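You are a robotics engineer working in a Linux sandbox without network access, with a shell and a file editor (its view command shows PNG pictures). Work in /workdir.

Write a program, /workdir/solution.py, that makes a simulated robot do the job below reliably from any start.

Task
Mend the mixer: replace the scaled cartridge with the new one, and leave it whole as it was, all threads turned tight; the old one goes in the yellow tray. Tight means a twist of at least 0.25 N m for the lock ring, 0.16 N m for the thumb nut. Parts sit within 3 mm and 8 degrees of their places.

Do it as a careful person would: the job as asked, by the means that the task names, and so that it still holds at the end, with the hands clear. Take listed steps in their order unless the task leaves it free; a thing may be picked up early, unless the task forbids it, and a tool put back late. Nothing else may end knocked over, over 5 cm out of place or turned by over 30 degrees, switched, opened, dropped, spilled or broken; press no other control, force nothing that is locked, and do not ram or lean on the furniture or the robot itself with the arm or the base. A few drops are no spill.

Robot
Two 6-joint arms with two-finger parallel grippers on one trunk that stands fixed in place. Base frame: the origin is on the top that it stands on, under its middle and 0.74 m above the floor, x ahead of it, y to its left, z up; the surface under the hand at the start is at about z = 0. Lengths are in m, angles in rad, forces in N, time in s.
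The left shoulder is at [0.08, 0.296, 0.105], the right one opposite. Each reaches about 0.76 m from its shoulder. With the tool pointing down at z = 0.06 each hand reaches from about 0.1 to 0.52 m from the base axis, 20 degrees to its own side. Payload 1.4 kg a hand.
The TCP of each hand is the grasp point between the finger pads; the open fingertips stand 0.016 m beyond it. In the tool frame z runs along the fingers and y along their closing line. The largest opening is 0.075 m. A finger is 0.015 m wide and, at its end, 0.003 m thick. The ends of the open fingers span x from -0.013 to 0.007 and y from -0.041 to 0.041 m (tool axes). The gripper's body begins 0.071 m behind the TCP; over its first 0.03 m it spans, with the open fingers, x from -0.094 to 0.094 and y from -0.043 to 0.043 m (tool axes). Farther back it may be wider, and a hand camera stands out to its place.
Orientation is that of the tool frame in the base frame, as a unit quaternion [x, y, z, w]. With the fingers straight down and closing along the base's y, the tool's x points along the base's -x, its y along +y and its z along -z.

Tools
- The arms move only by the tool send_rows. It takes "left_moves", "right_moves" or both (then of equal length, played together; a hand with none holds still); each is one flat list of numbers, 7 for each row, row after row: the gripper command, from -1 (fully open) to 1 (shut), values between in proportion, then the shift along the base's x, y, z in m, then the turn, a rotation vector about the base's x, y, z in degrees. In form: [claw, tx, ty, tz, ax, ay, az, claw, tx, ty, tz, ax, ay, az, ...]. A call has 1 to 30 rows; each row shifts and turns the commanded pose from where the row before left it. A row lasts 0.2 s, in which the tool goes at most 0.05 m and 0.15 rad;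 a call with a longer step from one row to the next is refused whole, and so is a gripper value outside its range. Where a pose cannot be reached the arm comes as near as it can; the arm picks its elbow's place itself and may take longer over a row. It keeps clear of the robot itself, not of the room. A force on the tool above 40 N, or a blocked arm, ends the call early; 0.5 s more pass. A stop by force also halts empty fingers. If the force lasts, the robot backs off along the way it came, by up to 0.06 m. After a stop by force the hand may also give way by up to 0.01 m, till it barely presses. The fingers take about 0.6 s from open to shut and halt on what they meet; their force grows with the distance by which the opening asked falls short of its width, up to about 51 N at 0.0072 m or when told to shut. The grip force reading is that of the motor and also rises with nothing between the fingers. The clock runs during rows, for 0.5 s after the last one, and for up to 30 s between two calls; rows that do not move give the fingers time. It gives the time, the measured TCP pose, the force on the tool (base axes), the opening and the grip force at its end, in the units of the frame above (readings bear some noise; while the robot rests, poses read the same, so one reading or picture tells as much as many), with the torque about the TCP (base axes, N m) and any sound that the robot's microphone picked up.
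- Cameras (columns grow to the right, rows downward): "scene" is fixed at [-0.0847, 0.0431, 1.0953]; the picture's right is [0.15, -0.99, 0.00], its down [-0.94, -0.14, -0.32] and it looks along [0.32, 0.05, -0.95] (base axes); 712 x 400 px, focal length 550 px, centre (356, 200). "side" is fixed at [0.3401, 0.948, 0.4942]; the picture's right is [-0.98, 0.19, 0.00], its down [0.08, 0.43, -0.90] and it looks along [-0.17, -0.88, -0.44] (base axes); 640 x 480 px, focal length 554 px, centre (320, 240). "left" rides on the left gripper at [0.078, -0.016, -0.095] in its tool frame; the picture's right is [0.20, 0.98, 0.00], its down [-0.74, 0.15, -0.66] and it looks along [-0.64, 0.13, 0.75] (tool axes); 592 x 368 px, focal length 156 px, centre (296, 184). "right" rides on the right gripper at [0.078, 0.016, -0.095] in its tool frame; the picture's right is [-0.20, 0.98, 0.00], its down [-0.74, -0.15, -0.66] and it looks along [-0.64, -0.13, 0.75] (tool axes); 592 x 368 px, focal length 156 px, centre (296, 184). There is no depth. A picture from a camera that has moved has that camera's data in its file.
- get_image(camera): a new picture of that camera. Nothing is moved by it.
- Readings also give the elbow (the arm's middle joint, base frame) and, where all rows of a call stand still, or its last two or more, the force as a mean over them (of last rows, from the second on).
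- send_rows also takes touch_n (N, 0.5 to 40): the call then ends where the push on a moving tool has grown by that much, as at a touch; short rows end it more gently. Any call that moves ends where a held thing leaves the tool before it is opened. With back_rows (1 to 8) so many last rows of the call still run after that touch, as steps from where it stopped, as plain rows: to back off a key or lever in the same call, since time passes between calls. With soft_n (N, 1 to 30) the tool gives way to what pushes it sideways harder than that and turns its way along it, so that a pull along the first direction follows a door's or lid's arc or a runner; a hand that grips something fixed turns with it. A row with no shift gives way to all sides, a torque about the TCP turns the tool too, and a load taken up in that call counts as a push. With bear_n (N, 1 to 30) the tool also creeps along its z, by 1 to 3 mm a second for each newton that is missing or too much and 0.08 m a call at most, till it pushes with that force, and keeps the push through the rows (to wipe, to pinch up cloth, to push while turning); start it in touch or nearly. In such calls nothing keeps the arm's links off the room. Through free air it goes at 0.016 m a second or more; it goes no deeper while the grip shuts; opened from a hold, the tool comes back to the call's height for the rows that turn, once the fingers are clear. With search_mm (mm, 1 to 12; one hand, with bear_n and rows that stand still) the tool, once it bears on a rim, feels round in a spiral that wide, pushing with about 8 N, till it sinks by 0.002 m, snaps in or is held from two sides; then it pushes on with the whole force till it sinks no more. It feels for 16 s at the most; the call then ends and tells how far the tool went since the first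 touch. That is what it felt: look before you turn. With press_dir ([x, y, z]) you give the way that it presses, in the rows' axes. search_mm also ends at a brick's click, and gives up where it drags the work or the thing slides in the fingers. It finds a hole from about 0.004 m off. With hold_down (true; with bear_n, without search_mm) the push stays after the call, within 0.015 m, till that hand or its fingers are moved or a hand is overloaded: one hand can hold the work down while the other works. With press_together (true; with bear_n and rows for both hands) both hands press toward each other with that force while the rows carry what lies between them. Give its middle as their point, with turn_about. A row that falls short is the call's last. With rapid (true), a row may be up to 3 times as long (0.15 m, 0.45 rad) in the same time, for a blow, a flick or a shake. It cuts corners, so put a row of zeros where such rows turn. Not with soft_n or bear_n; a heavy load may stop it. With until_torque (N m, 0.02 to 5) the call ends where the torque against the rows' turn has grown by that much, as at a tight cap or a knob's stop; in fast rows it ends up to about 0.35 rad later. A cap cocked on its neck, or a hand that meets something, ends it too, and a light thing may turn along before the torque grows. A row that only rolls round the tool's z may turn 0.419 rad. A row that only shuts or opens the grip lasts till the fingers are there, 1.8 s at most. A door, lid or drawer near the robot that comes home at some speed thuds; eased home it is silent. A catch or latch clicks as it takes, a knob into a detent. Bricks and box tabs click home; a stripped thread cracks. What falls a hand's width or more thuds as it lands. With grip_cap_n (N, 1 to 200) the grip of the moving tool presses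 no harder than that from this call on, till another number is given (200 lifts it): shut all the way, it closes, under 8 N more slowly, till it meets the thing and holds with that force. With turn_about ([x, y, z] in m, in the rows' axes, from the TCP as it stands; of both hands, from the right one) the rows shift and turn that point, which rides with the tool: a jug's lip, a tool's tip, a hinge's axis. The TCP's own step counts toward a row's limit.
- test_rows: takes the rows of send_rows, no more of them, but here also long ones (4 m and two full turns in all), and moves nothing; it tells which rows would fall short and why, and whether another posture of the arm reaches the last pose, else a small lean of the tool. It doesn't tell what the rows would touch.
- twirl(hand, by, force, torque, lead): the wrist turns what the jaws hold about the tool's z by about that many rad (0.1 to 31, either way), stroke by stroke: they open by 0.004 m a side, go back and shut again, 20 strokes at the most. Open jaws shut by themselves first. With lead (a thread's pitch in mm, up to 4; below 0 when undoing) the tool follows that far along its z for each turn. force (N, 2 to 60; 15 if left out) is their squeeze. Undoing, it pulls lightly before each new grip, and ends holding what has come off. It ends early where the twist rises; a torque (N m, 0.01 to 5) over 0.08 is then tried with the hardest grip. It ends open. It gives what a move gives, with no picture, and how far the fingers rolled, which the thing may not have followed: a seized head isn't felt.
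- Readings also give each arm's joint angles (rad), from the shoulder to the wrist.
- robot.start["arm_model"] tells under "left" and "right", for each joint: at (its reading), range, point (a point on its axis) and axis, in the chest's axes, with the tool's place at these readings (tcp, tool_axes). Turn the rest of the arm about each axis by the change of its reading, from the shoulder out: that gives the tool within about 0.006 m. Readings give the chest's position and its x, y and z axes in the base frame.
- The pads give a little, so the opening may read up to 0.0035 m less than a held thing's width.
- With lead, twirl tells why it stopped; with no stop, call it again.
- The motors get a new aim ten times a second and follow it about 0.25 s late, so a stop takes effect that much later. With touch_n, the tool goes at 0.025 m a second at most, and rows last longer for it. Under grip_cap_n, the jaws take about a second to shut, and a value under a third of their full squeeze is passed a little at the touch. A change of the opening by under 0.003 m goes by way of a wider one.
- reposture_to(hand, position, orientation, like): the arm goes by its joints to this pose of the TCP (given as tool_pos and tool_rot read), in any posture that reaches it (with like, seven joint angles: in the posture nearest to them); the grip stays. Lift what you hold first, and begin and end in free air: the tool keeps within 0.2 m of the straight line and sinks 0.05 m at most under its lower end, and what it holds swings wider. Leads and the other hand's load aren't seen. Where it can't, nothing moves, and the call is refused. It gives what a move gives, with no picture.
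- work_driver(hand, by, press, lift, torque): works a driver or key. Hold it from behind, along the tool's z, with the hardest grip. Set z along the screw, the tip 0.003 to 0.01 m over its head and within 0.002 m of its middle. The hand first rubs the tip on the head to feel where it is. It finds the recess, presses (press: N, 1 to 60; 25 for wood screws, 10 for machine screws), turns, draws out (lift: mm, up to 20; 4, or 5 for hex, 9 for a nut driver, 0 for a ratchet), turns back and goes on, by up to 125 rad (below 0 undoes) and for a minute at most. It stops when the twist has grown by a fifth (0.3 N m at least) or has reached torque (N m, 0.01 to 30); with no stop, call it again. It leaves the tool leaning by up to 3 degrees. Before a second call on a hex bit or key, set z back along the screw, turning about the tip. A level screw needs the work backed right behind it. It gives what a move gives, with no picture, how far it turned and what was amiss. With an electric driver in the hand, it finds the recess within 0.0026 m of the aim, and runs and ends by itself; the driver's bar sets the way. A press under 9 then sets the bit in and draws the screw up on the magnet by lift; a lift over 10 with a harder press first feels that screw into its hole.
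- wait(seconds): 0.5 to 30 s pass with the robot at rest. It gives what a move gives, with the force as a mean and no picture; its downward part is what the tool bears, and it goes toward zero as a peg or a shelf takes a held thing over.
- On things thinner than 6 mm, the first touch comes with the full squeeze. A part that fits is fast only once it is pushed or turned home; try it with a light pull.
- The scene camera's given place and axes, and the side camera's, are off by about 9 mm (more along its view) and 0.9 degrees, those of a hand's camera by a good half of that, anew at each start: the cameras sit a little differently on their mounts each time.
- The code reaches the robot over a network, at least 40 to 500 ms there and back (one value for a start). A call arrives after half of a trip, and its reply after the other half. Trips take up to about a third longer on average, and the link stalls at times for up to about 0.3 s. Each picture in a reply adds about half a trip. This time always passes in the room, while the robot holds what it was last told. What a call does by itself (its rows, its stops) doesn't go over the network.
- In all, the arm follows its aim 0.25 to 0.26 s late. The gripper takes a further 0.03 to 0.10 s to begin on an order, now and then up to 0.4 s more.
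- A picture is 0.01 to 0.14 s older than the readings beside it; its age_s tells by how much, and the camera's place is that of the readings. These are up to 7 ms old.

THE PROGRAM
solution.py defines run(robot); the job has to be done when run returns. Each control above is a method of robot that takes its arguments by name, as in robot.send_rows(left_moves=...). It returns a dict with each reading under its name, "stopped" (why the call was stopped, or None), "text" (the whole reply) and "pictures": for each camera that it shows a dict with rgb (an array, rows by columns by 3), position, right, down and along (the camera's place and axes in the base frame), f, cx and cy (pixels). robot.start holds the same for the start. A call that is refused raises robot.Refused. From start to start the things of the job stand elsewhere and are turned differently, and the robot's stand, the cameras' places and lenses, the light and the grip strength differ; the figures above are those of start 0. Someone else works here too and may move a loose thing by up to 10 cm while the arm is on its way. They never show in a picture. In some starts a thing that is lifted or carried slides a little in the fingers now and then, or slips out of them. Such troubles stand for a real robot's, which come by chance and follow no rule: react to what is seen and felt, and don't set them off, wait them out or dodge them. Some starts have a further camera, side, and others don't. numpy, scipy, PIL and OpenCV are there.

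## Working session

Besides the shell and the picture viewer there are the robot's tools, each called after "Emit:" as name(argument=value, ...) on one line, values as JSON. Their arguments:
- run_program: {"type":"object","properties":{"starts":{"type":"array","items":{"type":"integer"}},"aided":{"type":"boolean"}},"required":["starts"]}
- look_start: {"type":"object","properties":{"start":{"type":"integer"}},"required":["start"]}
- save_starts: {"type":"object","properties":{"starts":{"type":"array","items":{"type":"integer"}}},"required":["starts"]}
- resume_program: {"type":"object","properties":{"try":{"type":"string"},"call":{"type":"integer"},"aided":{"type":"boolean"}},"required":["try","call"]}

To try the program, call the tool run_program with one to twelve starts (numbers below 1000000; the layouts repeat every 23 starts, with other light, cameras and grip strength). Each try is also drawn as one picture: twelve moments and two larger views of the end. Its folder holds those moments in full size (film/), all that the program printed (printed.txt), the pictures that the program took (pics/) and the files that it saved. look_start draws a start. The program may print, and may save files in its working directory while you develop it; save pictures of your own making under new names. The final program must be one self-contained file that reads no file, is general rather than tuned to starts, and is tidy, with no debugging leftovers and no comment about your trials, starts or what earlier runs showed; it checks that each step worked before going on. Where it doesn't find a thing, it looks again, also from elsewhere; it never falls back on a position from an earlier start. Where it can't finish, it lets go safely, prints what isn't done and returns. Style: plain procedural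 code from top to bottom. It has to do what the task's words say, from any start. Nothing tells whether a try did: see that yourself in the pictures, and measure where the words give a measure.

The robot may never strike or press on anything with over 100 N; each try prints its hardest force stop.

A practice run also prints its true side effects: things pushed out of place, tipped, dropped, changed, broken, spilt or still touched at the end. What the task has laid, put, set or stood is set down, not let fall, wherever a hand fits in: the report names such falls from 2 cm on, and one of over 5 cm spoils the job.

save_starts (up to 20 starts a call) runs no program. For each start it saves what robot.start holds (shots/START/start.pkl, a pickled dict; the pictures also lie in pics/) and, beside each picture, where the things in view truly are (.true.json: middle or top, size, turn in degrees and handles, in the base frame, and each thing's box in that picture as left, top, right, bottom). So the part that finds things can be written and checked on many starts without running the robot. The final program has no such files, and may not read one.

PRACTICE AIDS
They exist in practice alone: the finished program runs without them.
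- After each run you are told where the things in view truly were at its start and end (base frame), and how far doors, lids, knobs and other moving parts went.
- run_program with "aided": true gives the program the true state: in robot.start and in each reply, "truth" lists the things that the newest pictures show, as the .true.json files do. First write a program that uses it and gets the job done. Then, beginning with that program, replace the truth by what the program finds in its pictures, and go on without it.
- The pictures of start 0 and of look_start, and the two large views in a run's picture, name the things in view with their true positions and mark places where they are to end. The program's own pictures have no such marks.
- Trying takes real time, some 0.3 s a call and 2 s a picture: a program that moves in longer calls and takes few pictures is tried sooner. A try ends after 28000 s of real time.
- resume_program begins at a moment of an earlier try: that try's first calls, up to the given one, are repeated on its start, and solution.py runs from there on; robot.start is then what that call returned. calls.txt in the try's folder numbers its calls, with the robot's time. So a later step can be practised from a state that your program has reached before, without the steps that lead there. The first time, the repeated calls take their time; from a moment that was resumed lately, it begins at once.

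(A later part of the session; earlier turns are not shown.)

```bash
cd /workdir && cat runs/017_start20/printed.txt | cut -c1-170 | grep -v "^grip" | head -100;  ls runs/017_start20/pics | grep png | tr '\n' ' '
```

```text
go #312 G [ -1.1  -0.6 143.5] err [-3.1 -0.6 -1.5] [ 0.1  0.2 -0.2] F [ 5.4 -3.2  3.7] Tz 0.07 w 0.0497 0.0  
locate #313 [   3   16    8  -35    1 -114   -5  -24   -3   -3    0] [1 1 1 0 0 0] 106 G [ -1.1  -1.8 143.6] d [-0.  -1.2  0. ]
go #314 G [ -1.5  -1.5 113.1] err [-3.5 -1.5 -1.9] [ 0.2  0.4 -0.5] F [ 5.8 -3.6  2.9] Tz 0.03 w 0.0497 0.0  
locate #315 [   3   17    8  -35    1 -114   -5  -24   -3   -3    0] [ 0  1  1  0 -1  1] 83 G [ -1.5  -1.5 113.1] d [0. 0. 0.]
locate #317 [   3   17    8  -35    1 -114   -5  -24   -3   -3    0] [ 1  1  0  0  0 -2] 84 G [ -0.4   0.9 112.9] d [0.2 0.2 0.1]
   TRUE [('limit collar', [0.34, 0.15, 0.117], -89.0, 1)]
go #318 G [ -1.2  -0.1 122.5] err [-3.2 -0.1 -0.5] [ 0.5  0.2 -0.4] F [-6.6  3.2 -4.6] Tz -0.03 w 0.0285 24.7  
   TRUE [('limit collar', [0.34, 0.149, 0.126], -89.0, 1)]
go #319 G [ -1.   -0.7 129.1] err [-3.  -0.7 -1.9] [ 0.3  0.1 -0.4] F [-5.8  3.3 -4.3] Tz 0.01 w 0.0285 24.8  
   TRUE [('limit collar', [0.34, 0.149, 0.133], -89.0, 0)]
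go #320 G [ -1.7  -1.4 144.8] err [-3.7 -1.4 -0.2] [ 0.  -0.1 -0.5] F [-6.3  3.1 -4.9] Tz 0.0 w 0.0285 24.4  
   TRUE [('limit collar', [0.339, 0.149, 0.149], -89.0, 1)]
go #321 G [ -1.6  -1.4 175.5] err [-3.6 -1.4  0.5] [-0.5 -0.3 -0.6] F [-2.7  0.9 -4.4] Tz 0.01 w 0.0285 24.9  
   TRUE [('limit collar', [0.339, 0.148, 0.179], -89.0, 1)]
locate #322 [   3   17    7  -35    1 -114   -5  -24   -3   -3    0] [-1  1  0 -1  1  0] 104 G [ -1.   -0.9 175.5] d [ 0.6  0.6 -0. ]
   TRUE [('new cartridge', [0.191, -0.061, 0.043], -66.0, 0), ('limit collar', [0.339, 0.148, 0.179], -89.0, 1), ('mixer handle', [0.106, 0.579, 0.007], -10.0, 11), ('loc
swing #324 G [-332.9  417.8  199.3] err [-4.3 -7.9 -0.7] [-0.1  0.5  0.3] F [0.3 1.9 2. ] Tz 0.03 w 0.0281 24.1  
go #325 G [-319.4  361.1   51.8] err [-1.2 -5.6 -0.2] [-0.4 -0.3 -0.5] F [-1.1  1.1  2.3] Tz -0.03 w 0.028 24.2  
   TRUE [('limit collar', [0.02, 0.511, 0.05], 40.0, 0)]
go #327 G [-321.2  362.     9. ] err [-3.  -4.7 -1. ] [-0.5 -0.1 -0.3] F [0.2 0.4 3.3] Tz 0.02 w 0.028 23.4  
low 0.0 #328 G [-321.4  362.1    5.8] err [-3.9 -0.4 12. ] [ 0.6 -0.1 -0.1] F [0.3 1.3 9.9] Tz -0.01 w 0.0282 24.0  
relax #329 G [-321.7  361.8    6.3] err [-0.7  1.7  3.6] [ 0.5 -0.2 -0.3] F [2.1 3.2 4.7] Tz 0.1 w 0.0282 23.9  
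   TRUE [('limit collar', [0.02, 0.512, 0.005], 39.0, 1)]
   TRUE [('limit collar', [0.02, 0.511, 0.005], 39.0, 0)]
go #332 G [-323.5  364.6   43.3] err [-5.3 -2.1  1.3] [ 0.1 -0.1 -0.6] F [-1.4 -0.6 -2.9] Tz -0.03 w 0.0599 0.0  
go #334 G [-322.   363.2  101.5] err [-3.8 -3.5 -0.5] [ 0.1 -0.1 -0.6] F [-1.5 -0.6 -3.1] Tz -0.05 w 0.0599 0.2  
   TRUE [('limit collar', [0.02, 0.511, 0.005], 39.0, 0)]
go #336 G [-321.6  362.    28.6] err [-3.4 -4.6 -1.4] [-0.8 -0.  -0. ] F [-1.3 -0.2  2.8] Tz 0.06 w 0.0751 0.0  
go #339 G [-321.6  362.3   29.9] err [-3.4 -4.3 -0.1] [-0.1 -0.  -0.6] F [-0.4  5.1  0.8] Tz -0.05 w 0.0751 0.0  
go #341 G [-329.1  401.6   39.4] err [-3.9 -4.5 -0.6] [-0.3 -0.3 -0.2] F [-1.5  4.6  2.3] Tz 0.07 w 0.0751 0.1  
go #343 G [-320.3  363.1  118.4] err [-2.1 -3.6 -1.6] [-0.  -0.9 -0.5] F [-0.3 -4.9 -3.3] Tz -0.02 w 0.0751 0.0  
swing #344 G [-39.   11.5 199.2] err [-5.8 -6.2 -0.8] [-0.8  0.  -1.5] F [ 3.1 -1.1  2.8] Tz -0.03 w 0.0751 0.0  
go #345 G [ -5.3  -3.1 188.9] err [-5.3 -3.1 -1.1] [ 0.1  0.  -0.6] F [-5.   1.8 -5.5] Tz -0.03 w 0.0751 0.0  
locate #346 [   3   17    7  -35    1 -114   -5  -24   -3   -3    0] [ 1  0  0  0 -1  0] 108 G [ -6.2  -4.2 189.1] d [-0.9 -1.   0.2]
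go #347 G [ -7.3  -1.1 138.3] err [-7.3 -1.1 -1.7] [-0.2 -0.5 -0.5] F [-3.4  0.2 -1.2] Tz 0.04 w 0.0751 0.1  
locate #348 [   3   17    7  -35    1 -114   -5  -24   -3   -3    0] [ 1  0 -1 -3 -1  0] 103 G [ -6.3  -1.5 138.4] d [ 1.  -0.4  0. ]
go #349 G [ -4.3  -3.1 127.3] err [-4.3 -3.1 -2.7] [ 0.3  0.6 -0.1] F [ 6.  -3.5  3.1] Tz 0.05 w 0.0751 0.1  
locate #350 [   3   18    7  -35    1 -114   -4  -24   -3   -3    0] [-1  0  0  2 -1  2] 114 G [ -5.4  -1.9 127.1] d [-1.1  1.2 -0.2]
go #351 G [ -3.8  -3.  127.8] err [-3.8 -3.  -2.2] [ 0.2  0.2 -0.9] F [ 5.8 -3.1  3.2] Tz -0.05 w 0.0751 0.1  
locate #352 [   3   18    7  -36    1 -114   -4  -24   -3   -3    0] [-3  0  1  1  1  0] 66 G [ -3.4  -1.7 127.5] d [ 0.4  1.4 -0.3]
go #353 G [ -3.7  -2.7 128.2] err [-3.7 -2.7 -1.8] [ 0.2  0.2 -0.7] F [ 5.5 -2.7  3.1] Tz -0.04 w 0.0751 0.1  
locate #354 [   4   18    8  -37    1 -114   -4  -24   -4   -3    1] [-2  0  0  2  3 -2] 94 G [ -4.   -2.5 128.4] d [-0.3  0.2  0.1]
go #357 G [ -3.4  -2.8 127.7] err [-3.4 -2.8 -2.3] [ 0.1  0.7 -0.2] F [ 6.7 -3.5  3.2] Tz 0.06 w 0.0751 0.1  
go #358 G [-0.8 -2.1 95.4] err [-2.8 -2.1 -1.6] [ 0.1  0.5 -0.2] F [ 4.8 -3.8  2.3] Tz 0.01 w 0.0662 0.1  
locate #359 [   4   18    8  -37    2 -113   -4  -23   -4   -3    1] [ 3  0  0  1 -2  2] 110 G [-1.9 -4.7 95.3] d [-1.2 -2.5 -0.2]
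   TRUE [('lock ring', [0.34, 0.15, 0.101], -90.0, 0)]
arc #361 G [-0.2 -3.8 95.1] err [-2.2 -3.8 -1.9] [ 0.2  0.1 -2.3] F [-4.6  2.2  0.2] Tz -0.25 w 0.0466 50.9  
   TRUE [('lock ring', [0.34, 0.15, 0.101], -90.0, 0)]
arc #362 G [-0.6 -4.  95. ] err [-2.6 -4.  -2. ] [-0.   0.3 -1.7] F [-6.2  2.2 -0.1] Tz -0.23 w 0.0466 50.6  
   TRUE [('lock ring', [0.34, 0.15, 0.101], -87.0, 0)]
arc #363 G [-0.2 -3.5 95.2] err [-2.2 -3.5 -1.8] [ 0.1  0.1 -1.3] F [-7.   3.8 -0.2] Tz -0.18 w 0.0466 50.7  
   TRUE [('lock ring', [0.34, 0.15, 0.101], -85.0, 0)]
arc #364 G [-0.1 -3.7 95.2] err [-2.1 -3.7 -1.8] [-0.1  0.1 -2.1] F [-4.1  2.4  0.2] Tz -0.14 w 0.0466 50.7  
   TRUE [('lock ring', [0.34, 0.15, 0.101], -84.0, 0)]
arc #365 G [ 0.2 -3.7 95.2] err [-1.8 -3.7 -1.8] [ 0.   0.1 -1.5] F [-6.7  3.9 -0. ] Tz -0.16 w 0.0466 50.9  
   TRUE [('lock ring', [0.34, 0.15, 0.101], -81.0, 0)]
arc #366 G [ 3.3  0.5 96. ] err [ 1.3  0.5 -1. ] [ 0.7 -1.3 -1.2] F [ 7.  -2.3  3. ] Tz -0.11 w 0.0466 50.6  
locate #367 [   4   18    6  -37    2 -113   -4  -23   -4   -3    1] [-2  1  0 -1  4 -3] 70 G [ 4.8  2.9 95.6] d [ 1.5  2.5 -0.5]
   TRUE [('lock ring', [0.34, 0.15, 0.102], 30.0, 0)]
pull #368 G [ 3.1  3.  95.9] err [  1.1   3.  -11.1] [ 1.2 -0.9 -1. ] F [-7.4  4.6 -9.6] Tz -0.09 w 0.0466 50.6  
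back #371 G [-1.5 -3.9 94.5] err [-3.5 -3.9 -2.5] [ 0.2  0.8 -0.3] F [ 6.4 -3.1  2.4] Tz 0.04 w 0.0662 0.1  
turn #373 G [ 4.   2.1 94.8] err [ 2.   2.1 -2.2] [ 0.8 -1.1 -1.1] F [ 6.7 -1.6  3. ] Tz -0.09 w 0.0468 22.8  
   TRUE [('lock ring', [0.34, 0.15, 0.102], 148.0, 0)]
pull #374 G [ 2.3  2.  95.5] err [  0.3   2.  -11.5] [ 1.3 -0.1 -0.4] F [-6.8  4.6 -9.2] Tz -0.06 w 0.0469 21.8  
back #377 G [-1.8 -3.  93.8] err [-3.8 -3.  -3.2] [ 0.2  0.9 -0.3] F [ 6.  -2.8  2.4] Tz 0.05 w 0.0658 0.3  
turn #379 G [ 4.   2.  94.6] err [ 2.   2.  -2.4] [ 0.9 -1.  -1. ] F [ 7.1 -1.2  2.8] Tz -0.09 w 0.0471 24.2  
   TRUE [('lock ring', [0.34, 0.15, 0.103], -93.0, 0)]
pull #380 G [ 2.1  2.1 95.3] err [  0.1   2.1 -11.7] [ 1.2 -0.1 -0.6] F [-7.2  3.8 -9.8] Tz -0.14 w 0.0471 24.1  
back #383 G [-2.1 -4.1 94. ] err [-4.1 -4.1 -3. ] [0.2 0.8 0. ] F [ 6.4 -3.1  2.5] Tz 0.06 w 0.066 0.1  
turn #385 G [ 5.   2.5 94.3] err [ 3.   2.5 -2.7] [ 1.2 -1.6 -1.1] F [ 7.1 -1.4  3.6] Tz -0.08 w 0.0468 21.2  
   TRUE [('lock ring', [0.34, 0.15, 0.103], 27.0, 0)]
pull #386 G [ 3.8  2.8 94.9] err [  1.8   2.8 -12.1] [ 1.5 -0.6 -0.8] F [-6.9  4.1 -8.8] Tz -0.06 w 0.0468 21.4  
back #389 G [-1.7 -3.7 93.9] err [-3.7 -3.7 -3.1] [ 0.2  0.9 -0.1] F [ 6.6 -3.4  2.2] Tz 0.07 w 0.0659 0.1  
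turn #391 G [ 5.4  2.7 96.9] err [ 3.4  2.7 -0.1] [ 1.1 -1.5 -1.3] F [ 6.2 -0.8  4.3] Tz -0.1 w 0.0474 22.8  
   TRUE [('lock ring', [0.34, 0.15, 0.104], 138.0, 0)]
pull #392 G [ 3.6  2.7 97.5] err [ 1.6  2.7 -9.5] [ 1.4 -0.4 -0.7] F [-6.4  4.6 -7.2] Tz -0.1 w 0.0474 22.1  
back #395 G [-1.6 -4.5 92.8] err [-3.6 -4.5 -4.2] [ 0.1  0.7 -0.3] F [ 6.4 -3.5  2.2] Tz 0.07 w 0.0664 0.0  
STOP turn #397 G [32.1 -6.7 93.4] err [0. 0. 0.] [0. 0. 0.] F [-1.1  0.8  0. ] Tz 0.01 w 0.0121 0.1 stopped in row 14 (left hand): the held thing left the tool; the comma
turn #397 G [32.1 -6.7 93.4] err [30.1 -6.7 -3.6] [  1.8  -7.2 -44.9] F [-1.1  0.8  0. ] Tz 0.01 w 0.0121 0.1 stopped in row 14 (left hand): the held thing left the tool;
   TRUE [('lock ring', [0.34, 0.15, 0.104], 139.0, 0)]
pull #398 G [30.4 -3.1 97. ] err [ 28.4  -3.1 -10. ] [-0.3 -5.3 -3.3] F [12.1 -4.  -0.9] Tz -0.05 w 0.0001 39.9  
back #401 G [-2.4 -1.5 94.1] err [-4.4 -1.5 -2.9] [ 0.7  1.  -3.6] F [ 6.1 -3.   2.5] Tz 0.05 w 0.066 0.1  
turn #403 G [ 5.5  3.2 96. ] err [ 3.5  3.2 -1. ] [ 0.2 -0.6 -4.7] F [ 7.3 -1.8  4.1] Tz -0.09 w 0.0469 25.0  
   TRUE [('lock ring', [0.34, 0.15, 0.105], -13.0, 0)]
pull #404 G [ 3.   2.1 97. ] err [  1.    2.1 -10. ] [ 0.2 -0.1 -4.6] F [ -5.3   3.9 -11.3] Tz -0.05 w 0.0469 24.1  
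back #407 G [-2.8 -2.5 93.9] err [-4.8 -2.5 -3.1] [ 0.8  1.3 -3.9] F [ 6.4 -2.9  2.4] Tz 0.05 w 0.0664 0.0  
turn #409 G [ 4.8  2.8 94.7] err [ 2.8  2.8 -2.3] [ 0.3 -0.5 -5. ] F [ 7.1 -2.   2.7] Tz -0.13 w 0.0475 23.9  
   TRUE [('lock ring', [0.34, 0.15, 0.105], 106.0, 0)]
pull #410 G [ 3.1  2.8 95.8] err [  1.1   2.8 -11.2] [ 0.4  0.  -4.4] F [ -5.4   2.8 -11.3] Tz -0.07 w 0.0475 23.8  
back #413 G [-2.3 -2.  93.5] err [-4.3 -2.  -3.5] [ 0.6  1.1 -3.7] F [ 6.4 -3.2  2.1] Tz 0.08 w 0.0665 0.0  
STOP turn #415 G [33.1  0.3 93.4] err [0. 0. 0.] [0. 0. 0.] F [-2.1  2.6 -1.7] Tz 0.03 w 0.0098 0.0 stopped in row 16 (left hand): the held thing left the tool; the comma
turn #415 G [33.1  0.3 93.4] err [31.1  0.3 -3.6] [  1.5  -6.5 -33.6] F [-2.1  2.6 -1.7] Tz 0.03 w 0.0098 0.0 stopped in row 16 (left hand): the held thing left the tool;
   TRUE [('lock ring', [0.34, 0.15, 0.105], 107.0, 0)]
pull #416 G [31.   3.2 95. ] err [ 29.    3.2 -12. ] [ 1.2 -4.8 -3.6] F [12.  -1.5 -1.3] Tz -0.11 w 0.0003 38.7  
back #419 G [-1.5 -3.7 94.9] err [-3.5 -3.7 -2.1] [ 0.5  0.9 -4. ] F [ 6.1 -3.1  2.2] Tz 0.04 w 0.0659 0.1  
turn #421 G [ 4.3  2.4 95.6] err [ 2.3  2.4 -1.4] [ 0.4 -0.4 -4.7] F [ 7.6 -2.   3.6] Tz -0.06 w 0.0472 21.7  
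   TRUE [('lock ring', [0.34, 0.15, 0.106], -57.0, 0)]
pull #422 G [  0.1  -0.  105.3] err [-1.9 -0.  -1.7] [-0.2  0.5 -4. ] F [-2.8  1.1 -4.5] Tz -0.04 w 0.0472 21.5  
locate #423 [   5   19    4  -36    2 -112   -4  -22   -4   -2    1] [-4  1  0 -3  3 -1] 67 G [  1.2   0.3 105.2] d [ 1.   0.4 -0.1]
   TRUE [('new cartridge', [0.191, -0.061, 0.043], -66.0, 0), ('mixer handle', [0.106, 0.579, 0.007], -10.0, 11), ('lock ring', [0.337, 0.148, 0.115], -57.0, 1), ('cover 
363_left.png 365_left.png 367_left.png 373_left.png 374_side.png 377_left.png 382_left.png 384_left.png 386_left.png 388_left.png 392_left.png 394_left.png 398_left.png 400_left.png 402_left.png 404_left.png 407_left.png 408_side.png 412_left.png 420_left.png 480_left.png 481_side.png 
```

```bash
cd /workdir && ls dev tools runs && cat b.sh
```

```text
dev:
an.py
base.py
base_old.py
e1.py
e2.py
e3.py
e4.py
e5.py
e6.py
e7.py
e8.py
e9.py
jo.py
km.py
loc.py
loc_old.py
plate1.py
plate2.py
plate3.py
plate4.py
plate5.py
tips1.py
tips2.py

runs:
003_start1
004_start1
005_start20
006_start20
007_start20
008_start20
009_start20
010_start20
011_start20
012_start20
013_start1
013_start10
013_start19
013_start20
014_start20
015_start20
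016_start20
017_start20

tools:
V.py
ana.py
crop.py
jd.py
kin.py
lay.py
mont.py
vis.py
#!/bin/bash
cat tools/kin.py tools/vis.py dev/base.py dev/loc.py "$@" > solution.py
```

```bash
cd /workdir && cat tools/kin.py tools/vis.py dev/base.py
```

```text
import numpy as np
from scipy.spatial.transform import Rotation as Rot
JOINTS=[0,1,3,4,5,6]
def rotv(v): return Rot.from_rotvec(v).as_matrix()
def logr(R): return Rot.from_matrix(R).as_rotvec()
def make_model(start,hand):
    m=start['arm_model'][hand]
    chest=np.array(start['chest position'])
    ax=np.array(m['axis'])[JOINTS]; ax/=np.linalg.norm(ax,axis=1)[:,None]
    R=np.array(m['tool_axes']).T; u,_,vt=np.linalg.svd(R)
    return dict(at=np.array(m['at'])[JOINTS],pts=np.array(m['point'])[JOINTS]+chest,ax=ax,tcp=np.array(m['tcp'])+chest,R=u@vt,rng=np.array(m['range'])[JOINTS])
def fk(M,q):
    R=np.eye(3);t=np.zeros(3);A=[];P=[]
    for i in range(6):
        a=R@M['ax'][i];p=R@M['pts'][i]+t;A.append(a);P.append(p)
        Q=rotv(a*(q[i]-M['at'][i]));R=Q@R;t=Q@(t-p)+p
    p=R@M['tcp']+t;A=np.array(A)
    return p,R@M['R'],np.vstack([np.cross(A,p-np.array(P)).T,A.T])
def ik(M,p,R,q=None):
    q=M['at'].copy() if q is None else np.array(q,float)
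    for _ in range(60):
        a,B,J=fk(M,q);e=np.r_[p-a,logr(R@B.T)]
        if np.abs(e).max()<1e-6:break
        d=np.linalg.solve(J.T@J+1e-6*np.eye(6),J.T@e);q+=d*min(1,0.4/np.abs(d).max())
    return q
def tool_rot(yaw,tilt): return rotv([0,0,yaw])@rotv([0,-tilt,0])@np.diag([-1.,1,-1])
import cv2
from scipy.ndimage import map_coordinates, gaussian_filter1d
def cam_of(pic):
    R=np.array([pic['right'],pic['down'],pic['along']],float).T;u,_,vt=np.linalg.svd(R)
    return dict(p=np.array(pic['position'],float),R=u@vt,f=pic['f'],c=np.array([pic['cx'],pic['cy']])-0.5,rgb=np.asarray(pic['rgb']))
def project(cam,X):
    Y=(np.asarray(X,float)-cam['p'])@cam['R']
    return cam['f']*Y[...,:2]/np.maximum(Y[...,2:],1e-3)+cam['c']
def ray(cam,uv):
    uv=np.asarray(uv,float);d=np.concatenate([(uv-cam['c'])/cam['f'],np.ones(uv.shape[:-1]+(1,))],-1)
    return d@cam['R'].T
def on_plane(cam,uv,z):
    d=ray(cam,uv);return cam['p']+d*((z-cam['p'][2])/d[...,2:])
def lathe(*rz,n=48):
    a=np.arange(n)*2*np.pi/n
    return np.vstack([np.c_[r*np.cos(a),r*np.sin(a),np.full(n,z)] for r,z in rz])
def box(x,y,z,r=0):
    C=np.array([[a,b,c] for a in(x[0]+r,x[1]-r) for b in(y[0]+r,y[1]-r) for c in(z[0]+r,z[1]-r)])
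    if not r:return C
    ball=lathe(*[(r*np.cos(e),r*np.sin(e)) for e in np.linspace(-np.pi/2,np.pi/2,13)],n=16)
    return (C[:,None]+ball).reshape(-1,3)
def outline(cam,X,step=2.0):
    uv=project(cam,X);h=cv2.convexHull(uv.astype(np.float32),returnPoints=False)[:,0];h=np.r_[h,h[0]]
    e=np.diff(uv[h],axis=0);l=np.linalg.norm(e,axis=1)+1e-9;s=np.r_[0,np.cumsum(l)]
    t=np.arange(step/2,s[-1],max(step,s[-1]/400));k=np.searchsorted(s,t)-1;a=((t-s[k])/l[k])[:,None]
    n=np.c_[e[k,1],-e[k,0]]/l[k,None]
    return h[k],h[k+1],a,n
def hull_mask(cam,pieces,grow=0):
    m=np.zeros(cam['rgb'].shape[:2],np.uint8)
    for X in pieces:
        cv2.fillConvexPoly(m,cv2.convexHull(np.round(np.clip(project(cam,X),-3000,3000)*8).astype(np.int32)),1,shift=3)
    return cv2.dilate(m,cv2.getStructuringElement(cv2.MORPH_ELLIPSE,(2*grow+1,)*2)) if grow else m
def sample(img,uv): return map_coordinates(img,[uv[...,1],uv[...,0]],order=1,mode='nearest')
def draw(cam,pieces,z=3,img=None,col=(0,255,255)):
    if img is None: img=cv2.resize(np.ascontiguousarray(cam['rgb'][:,:,::-1]),None,fx=z,fy=z,interpolation=cv2.INTER_CUBIC)
    for X in pieces:
        cv2.polylines(img,[cv2.convexHull(np.round((np.clip(project(cam,X),-3000,3000)+.5)*z*8-4).astype(np.int32))],True,col,1,cv2.LINE_AA,3)
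    return img
def moved(cam,x,about):
    Q=rotv(x[3:6]);return dict(cam,p=Q@(cam['p']-about)+about+x[:3],R=Q@cam['R'])
def rim(cam,pieces,hide=(),grow=2,step=2.0,use=None):
    """sample points of the union's silhouette: indices into vstack(pieces), blend, normals"""
    uvs=[project(cam,X) for X in pieces];hulls=[cv2.convexHull(u.astype(np.float32))[:,0] for u in uvs]
    H,W=cam['rgb'].shape[:2];mask=hull_mask(cam,hide,grow);out=[];base=0
    for k,X in enumerate(pieces):
        if use is None or k in use:
            i,j,a,n=outline(cam,X,step);uv=project(cam,X[i]*(1-a)+X[j]*a)
            ok=(sample(mask,uv)==0)&(uv[:,0]>4)&(uv[:,1]>4)&(uv[:,0]<W-5)&(uv[:,1]<H-5)
            for m,h in enumerate(hulls):
                if m!=k:
                    e=np.roll(h,-1,0)-h;nn=np.c_[e[:,1],-e[:,0]];nn/=np.linalg.norm(nn,axis=1)[:,None]+1e-9
                    ok&=((uv+1.0*n)@nn.T-(h*nn).sum(1)).max(1)>0.7
            out.append((i[ok]+base,j[ok]+base,a[ok],n[ok],uv[ok]))
        base+=len(X)
    return [np.concatenate(c) for c in zip(*out)]
def profiles(cam,uv,n,reach):
    rgb=cam['rgb'].astype(np.float32);t=np.arange(-reach-3,reach+3.01,.25)
    P=uv[:,None]+t[:,None]*n[:,None];tan=np.c_[-n[:,1],n[:,0]][:,None]
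    return t,sum(cv2.remap(rgb,*(P+k*tan).astype(np.float32).transpose(2,0,1),cv2.INTER_CUBIC,borderMode=cv2.BORDER_REPLICATE) for k in(-.7,0,.7))/3
def peak(t,d,gate,least):
    sc=d*gate*(d>=np.roll(d,1,1))*(d>np.roll(d,-1,1));sc[:,:12]=0;sc[:,-12:]=0
    k=np.clip(sc.argmax(1),1,len(t)-2);r=np.arange(len(k))
    return t[k]+.125*(d[r,k-1]-d[r,k+1])/np.minimum(d[r,k-1]-2*d[r,k]+d[r,k+1],-1e-6),sc[r,k]>least
def slope(p): return gaussian_filter1d(p,2.,axis=1,order=1)*4
def green(p): return np.log((np.maximum(p[...,1],0)+8)/(np.maximum(p[...,0]+p[...,2],0)/2+8))
def edge_dark(t,p):
    l=p@[.3,.59,.11];return peak(t,slope(l),(np.roll(l,8,1)<85)&(np.abs(np.roll(green(p),10,1))<.1),3)
def edge_white(t,p):
    g=green(p);return peak(t,-slope(p@[.5,0,.5]),(np.roll(g,-10,1)>.13)&(np.roll(g,8,1)<.12),4)
def match(cam,pieces,finder,reach,hide=(),**kw):
    i,j,a,n,uv=rim(cam,pieces,hide,**kw)
    if not len(i):return i,j,a,n,uv
    off,ok=finder(*profiles(cam,uv,n,reach))
    return i[ok],j[ok],a[ok],n[ok],(uv+off[:,None]*n)[ok]
def misfit(cam,pieces,m):
    i,j,a,n,t=m;X=np.vstack(pieces);return ((project(cam,X[i]*(1-a)+X[j]*a)-t)*n).sum(1)
import pickle,copy,glob
from scipy.optimize import least_squares
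LOG=[]
S={}
A={}
D=np.radians
BAND=np.array([5.5,13,16,12,9,6.5])*1e-3
G=np.array([0,0,.014]);FOOT=np.array([.06,.3,0])
X0=np.r_[0,.008,.008,-.04,0,0,0,-.022,-.003,0,-.002,np.zeros(6)];SD=np.r_[.012,.012,.012,.03,.02,.06,.008,.01,.008,.008,.004,.003,.001,.001,.002,.002,.002]
C=dict(mount=np.zeros(6))
def rec(r,tag,**kw):
    if LOG:LOG[-1]['AC']=copy.deepcopy(({h:{k:v for k,v in a.items() if k!='M'} for h,a in A.items()},C))
    d=dict(r);d['tag']=tag;d['n']=S.get('n',0);d.update(kw)
    LOG.append(d)
    if 'left_tool_pos' in r: S['r']=r
    return r
def dump():
    rec({},'end');LOG.pop()
    pickle.dump(LOG,open('log.pkl','wb'))
def pose(h='left'):
    r=S['r'];return np.array(r[h+'_tool_pos']),Rot.from_quat(r[h+'_tool_rot']).as_matrix()
def joints(h='left'): return ik(A[h]['M'],*pose(h),np.array(S['r'][h+'_joint angles'])[JOINTS])
def kin(M,q,x):
    p,R,_=fk(M,q+x[:6]+x[11:17]);Q=rotv([x[6],x[7],0]);return Q@(p-FOOT)+FOOT+x[8:11],Q@R
def hand(h='left',q=None):
    p,R=kin(A[h]['M'],joints(h) if q is None else q,A[h]['off']);return p+R@G,R
def width(h='left'): return S['r'][h+'_gripper_width']
def init(robot):
    S['robot']=robot; rec(robot.start,'start')
    s=robot.start if 'arm_model' in robot.start else pickle.load(open('/workdir/shots/20/start.pkl','rb'))
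    for h in('left','right'):
        A[h]=dict(M=make_model(s,h),off=X0*(h=='left'),P=np.diag(SD**2),g=-1.)
        if 'left_tool_pos' in robot.start:A[h]['aim']=joints(h)
def brief(tag,h='left',want=None):
    r=S['r'];p,R=hand(h)
    if want is None:want=hand(h,A[h]['aim'])
    extra=[l for l in r['text'].split('\n') if not any(l.startswith(x) for x in('t:','left_','right_','chest','left joints','right joints'))]
    print(tag,'#%d'%S.get('n',0),'G',np.round((p-C.get('m',0))*1000,1),'err',np.round((p-want[0])*1000,1),np.round(np.degrees(logr(R@want[1].T)),1),'F',np.round(r.get(h+'_mean force',r[h+'_ft_force']),1),'Tz',r[h+'_ft_torque'][2],'w',r[h+'_gripper_width'],r[h+'_gripper_force'],r['stopped'] or '',extra or '')
def solve(a,at,R,q):
    M=a['M'];x=a['off'];off=x[:6]+x[11:17];q=q+off;Q=rotv([-x[6],-x[7],0]);at=Q@(at-FOOT-x[8:11])+FOOT;R=Q@R
    for _ in range(9):
        q=ik(M,at-R@G,R,q);over=q[3]-off[3]-(M['rng'][3,1]-0.03)
        if over<1e-4:break
        R=rotv(-fk(M,q)[2][3:,3]*over*0.55)@R
    return q-off
def send(aims,h='left',grips=None,hold=2,tag='',**kw):
    a=A[h];p,R,_=fk(a['M'],a['aim']);rows=[];g0=a.get('sent',a['g'])
    for k,q in enumerate(aims):
        g=a['g'] if grips is None else grips[k]
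        p2,R2,_=fk(a['M'],q);dp=p2-p;dr=logr(R2@R.T);n=int(max(np.linalg.norm(dp)/0.049,np.linalg.norm(dr)/0.149))+1
        rows+=[[g,*(dp/n),*np.degrees(dr/n)]]*n;p,R=p2,R2
    a['g']=g
    rows+=[[g,0,0,0,0,0,0]]*hold
    for k in range(0,len(rows),30):
        r=S['robot'].send_rows(**{h+'_moves':[float(x) for row in rows[k:k+30] for x in row]},**kw);S['n']=S.get('n',0)+1
        g=a['g'];a['g']=g0;rec(r,tag,aim=aims[-1],hand=h,off=a['off']);a['g']=g
        if r['stopped'] or 'out of reach' in r['text']:
            a['aim']=joints(h);brief('STOP '+tag,h);return False
    a['sent']=a['g'];a['aim']=aims[-1];return True
def follow(poses,h='left',eps=7e-4,tag='follow',quiet=False,**kw):
    a=A[h];q=at=joints(h);lag=a['aim']-q;aims=[];way=np.zeros(6)
    for p,R in poses:
        q=solve(a,p,R,q);go=np.abs(q-at)>eps
        way=np.where(go,np.sign(q-at),way);at=np.where(go,q,at)
        lag=np.where(go,way*BAND,lag);aims.append(at+lag)
    ok=send(aims,h,tag=tag,**kw)
    if not quiet:brief(tag,h,poses[-1])
    return ok
def line(p0,R0,p,R,v=0.03,w=0.1):
    dp=p-p0;dr=logr(R@R0.T);n=int(max(np.linalg.norm(dp)/v,np.linalg.norm(dr)/w))+1
    return [(p0+dp*t,rotv(dr*t)@R0) for t in np.arange(1,n+1)/n]
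def go(p=None,R=None,g=None,h='left',v=0.03,w=0.1,tag='go',**kw):
    p0,R0=hand(h);p=p0 if p is None else np.array(p,float);R=R0 if R is None else R
    if g is not None:A[h]['g']=g
    return follow(line(p0,R0,p,R,v,w),h,tag=tag,**kw)
def grip(g,h='left',n=3,**kw):
    send([A[h]['aim']],h,[g],hold=n,tag='grip',**kw);brief('grip',h)
def snap(cam='left',tag='pic'):
    S['n']=S.get('n',0)+1
    h=cam if cam in A else 'left'
    return rec(S['robot'].get_image(camera=cam),tag,state={k:v for k,v in S['r'].items() if k not in('pictures','truth')},off=A[h]['off'],mount=C['mount'],m=C.get('m'),q=joints(h))
def truth(name):
    for d in LOG[::-1]:
        for t in d.get('truth',[]):
            if t['name']==name:return t
def run(robot):
    np.set_printoptions(precision=4,suppress=True,linewidth=200)
    init(robot)
    try: main(robot)
    finally: dump()
```

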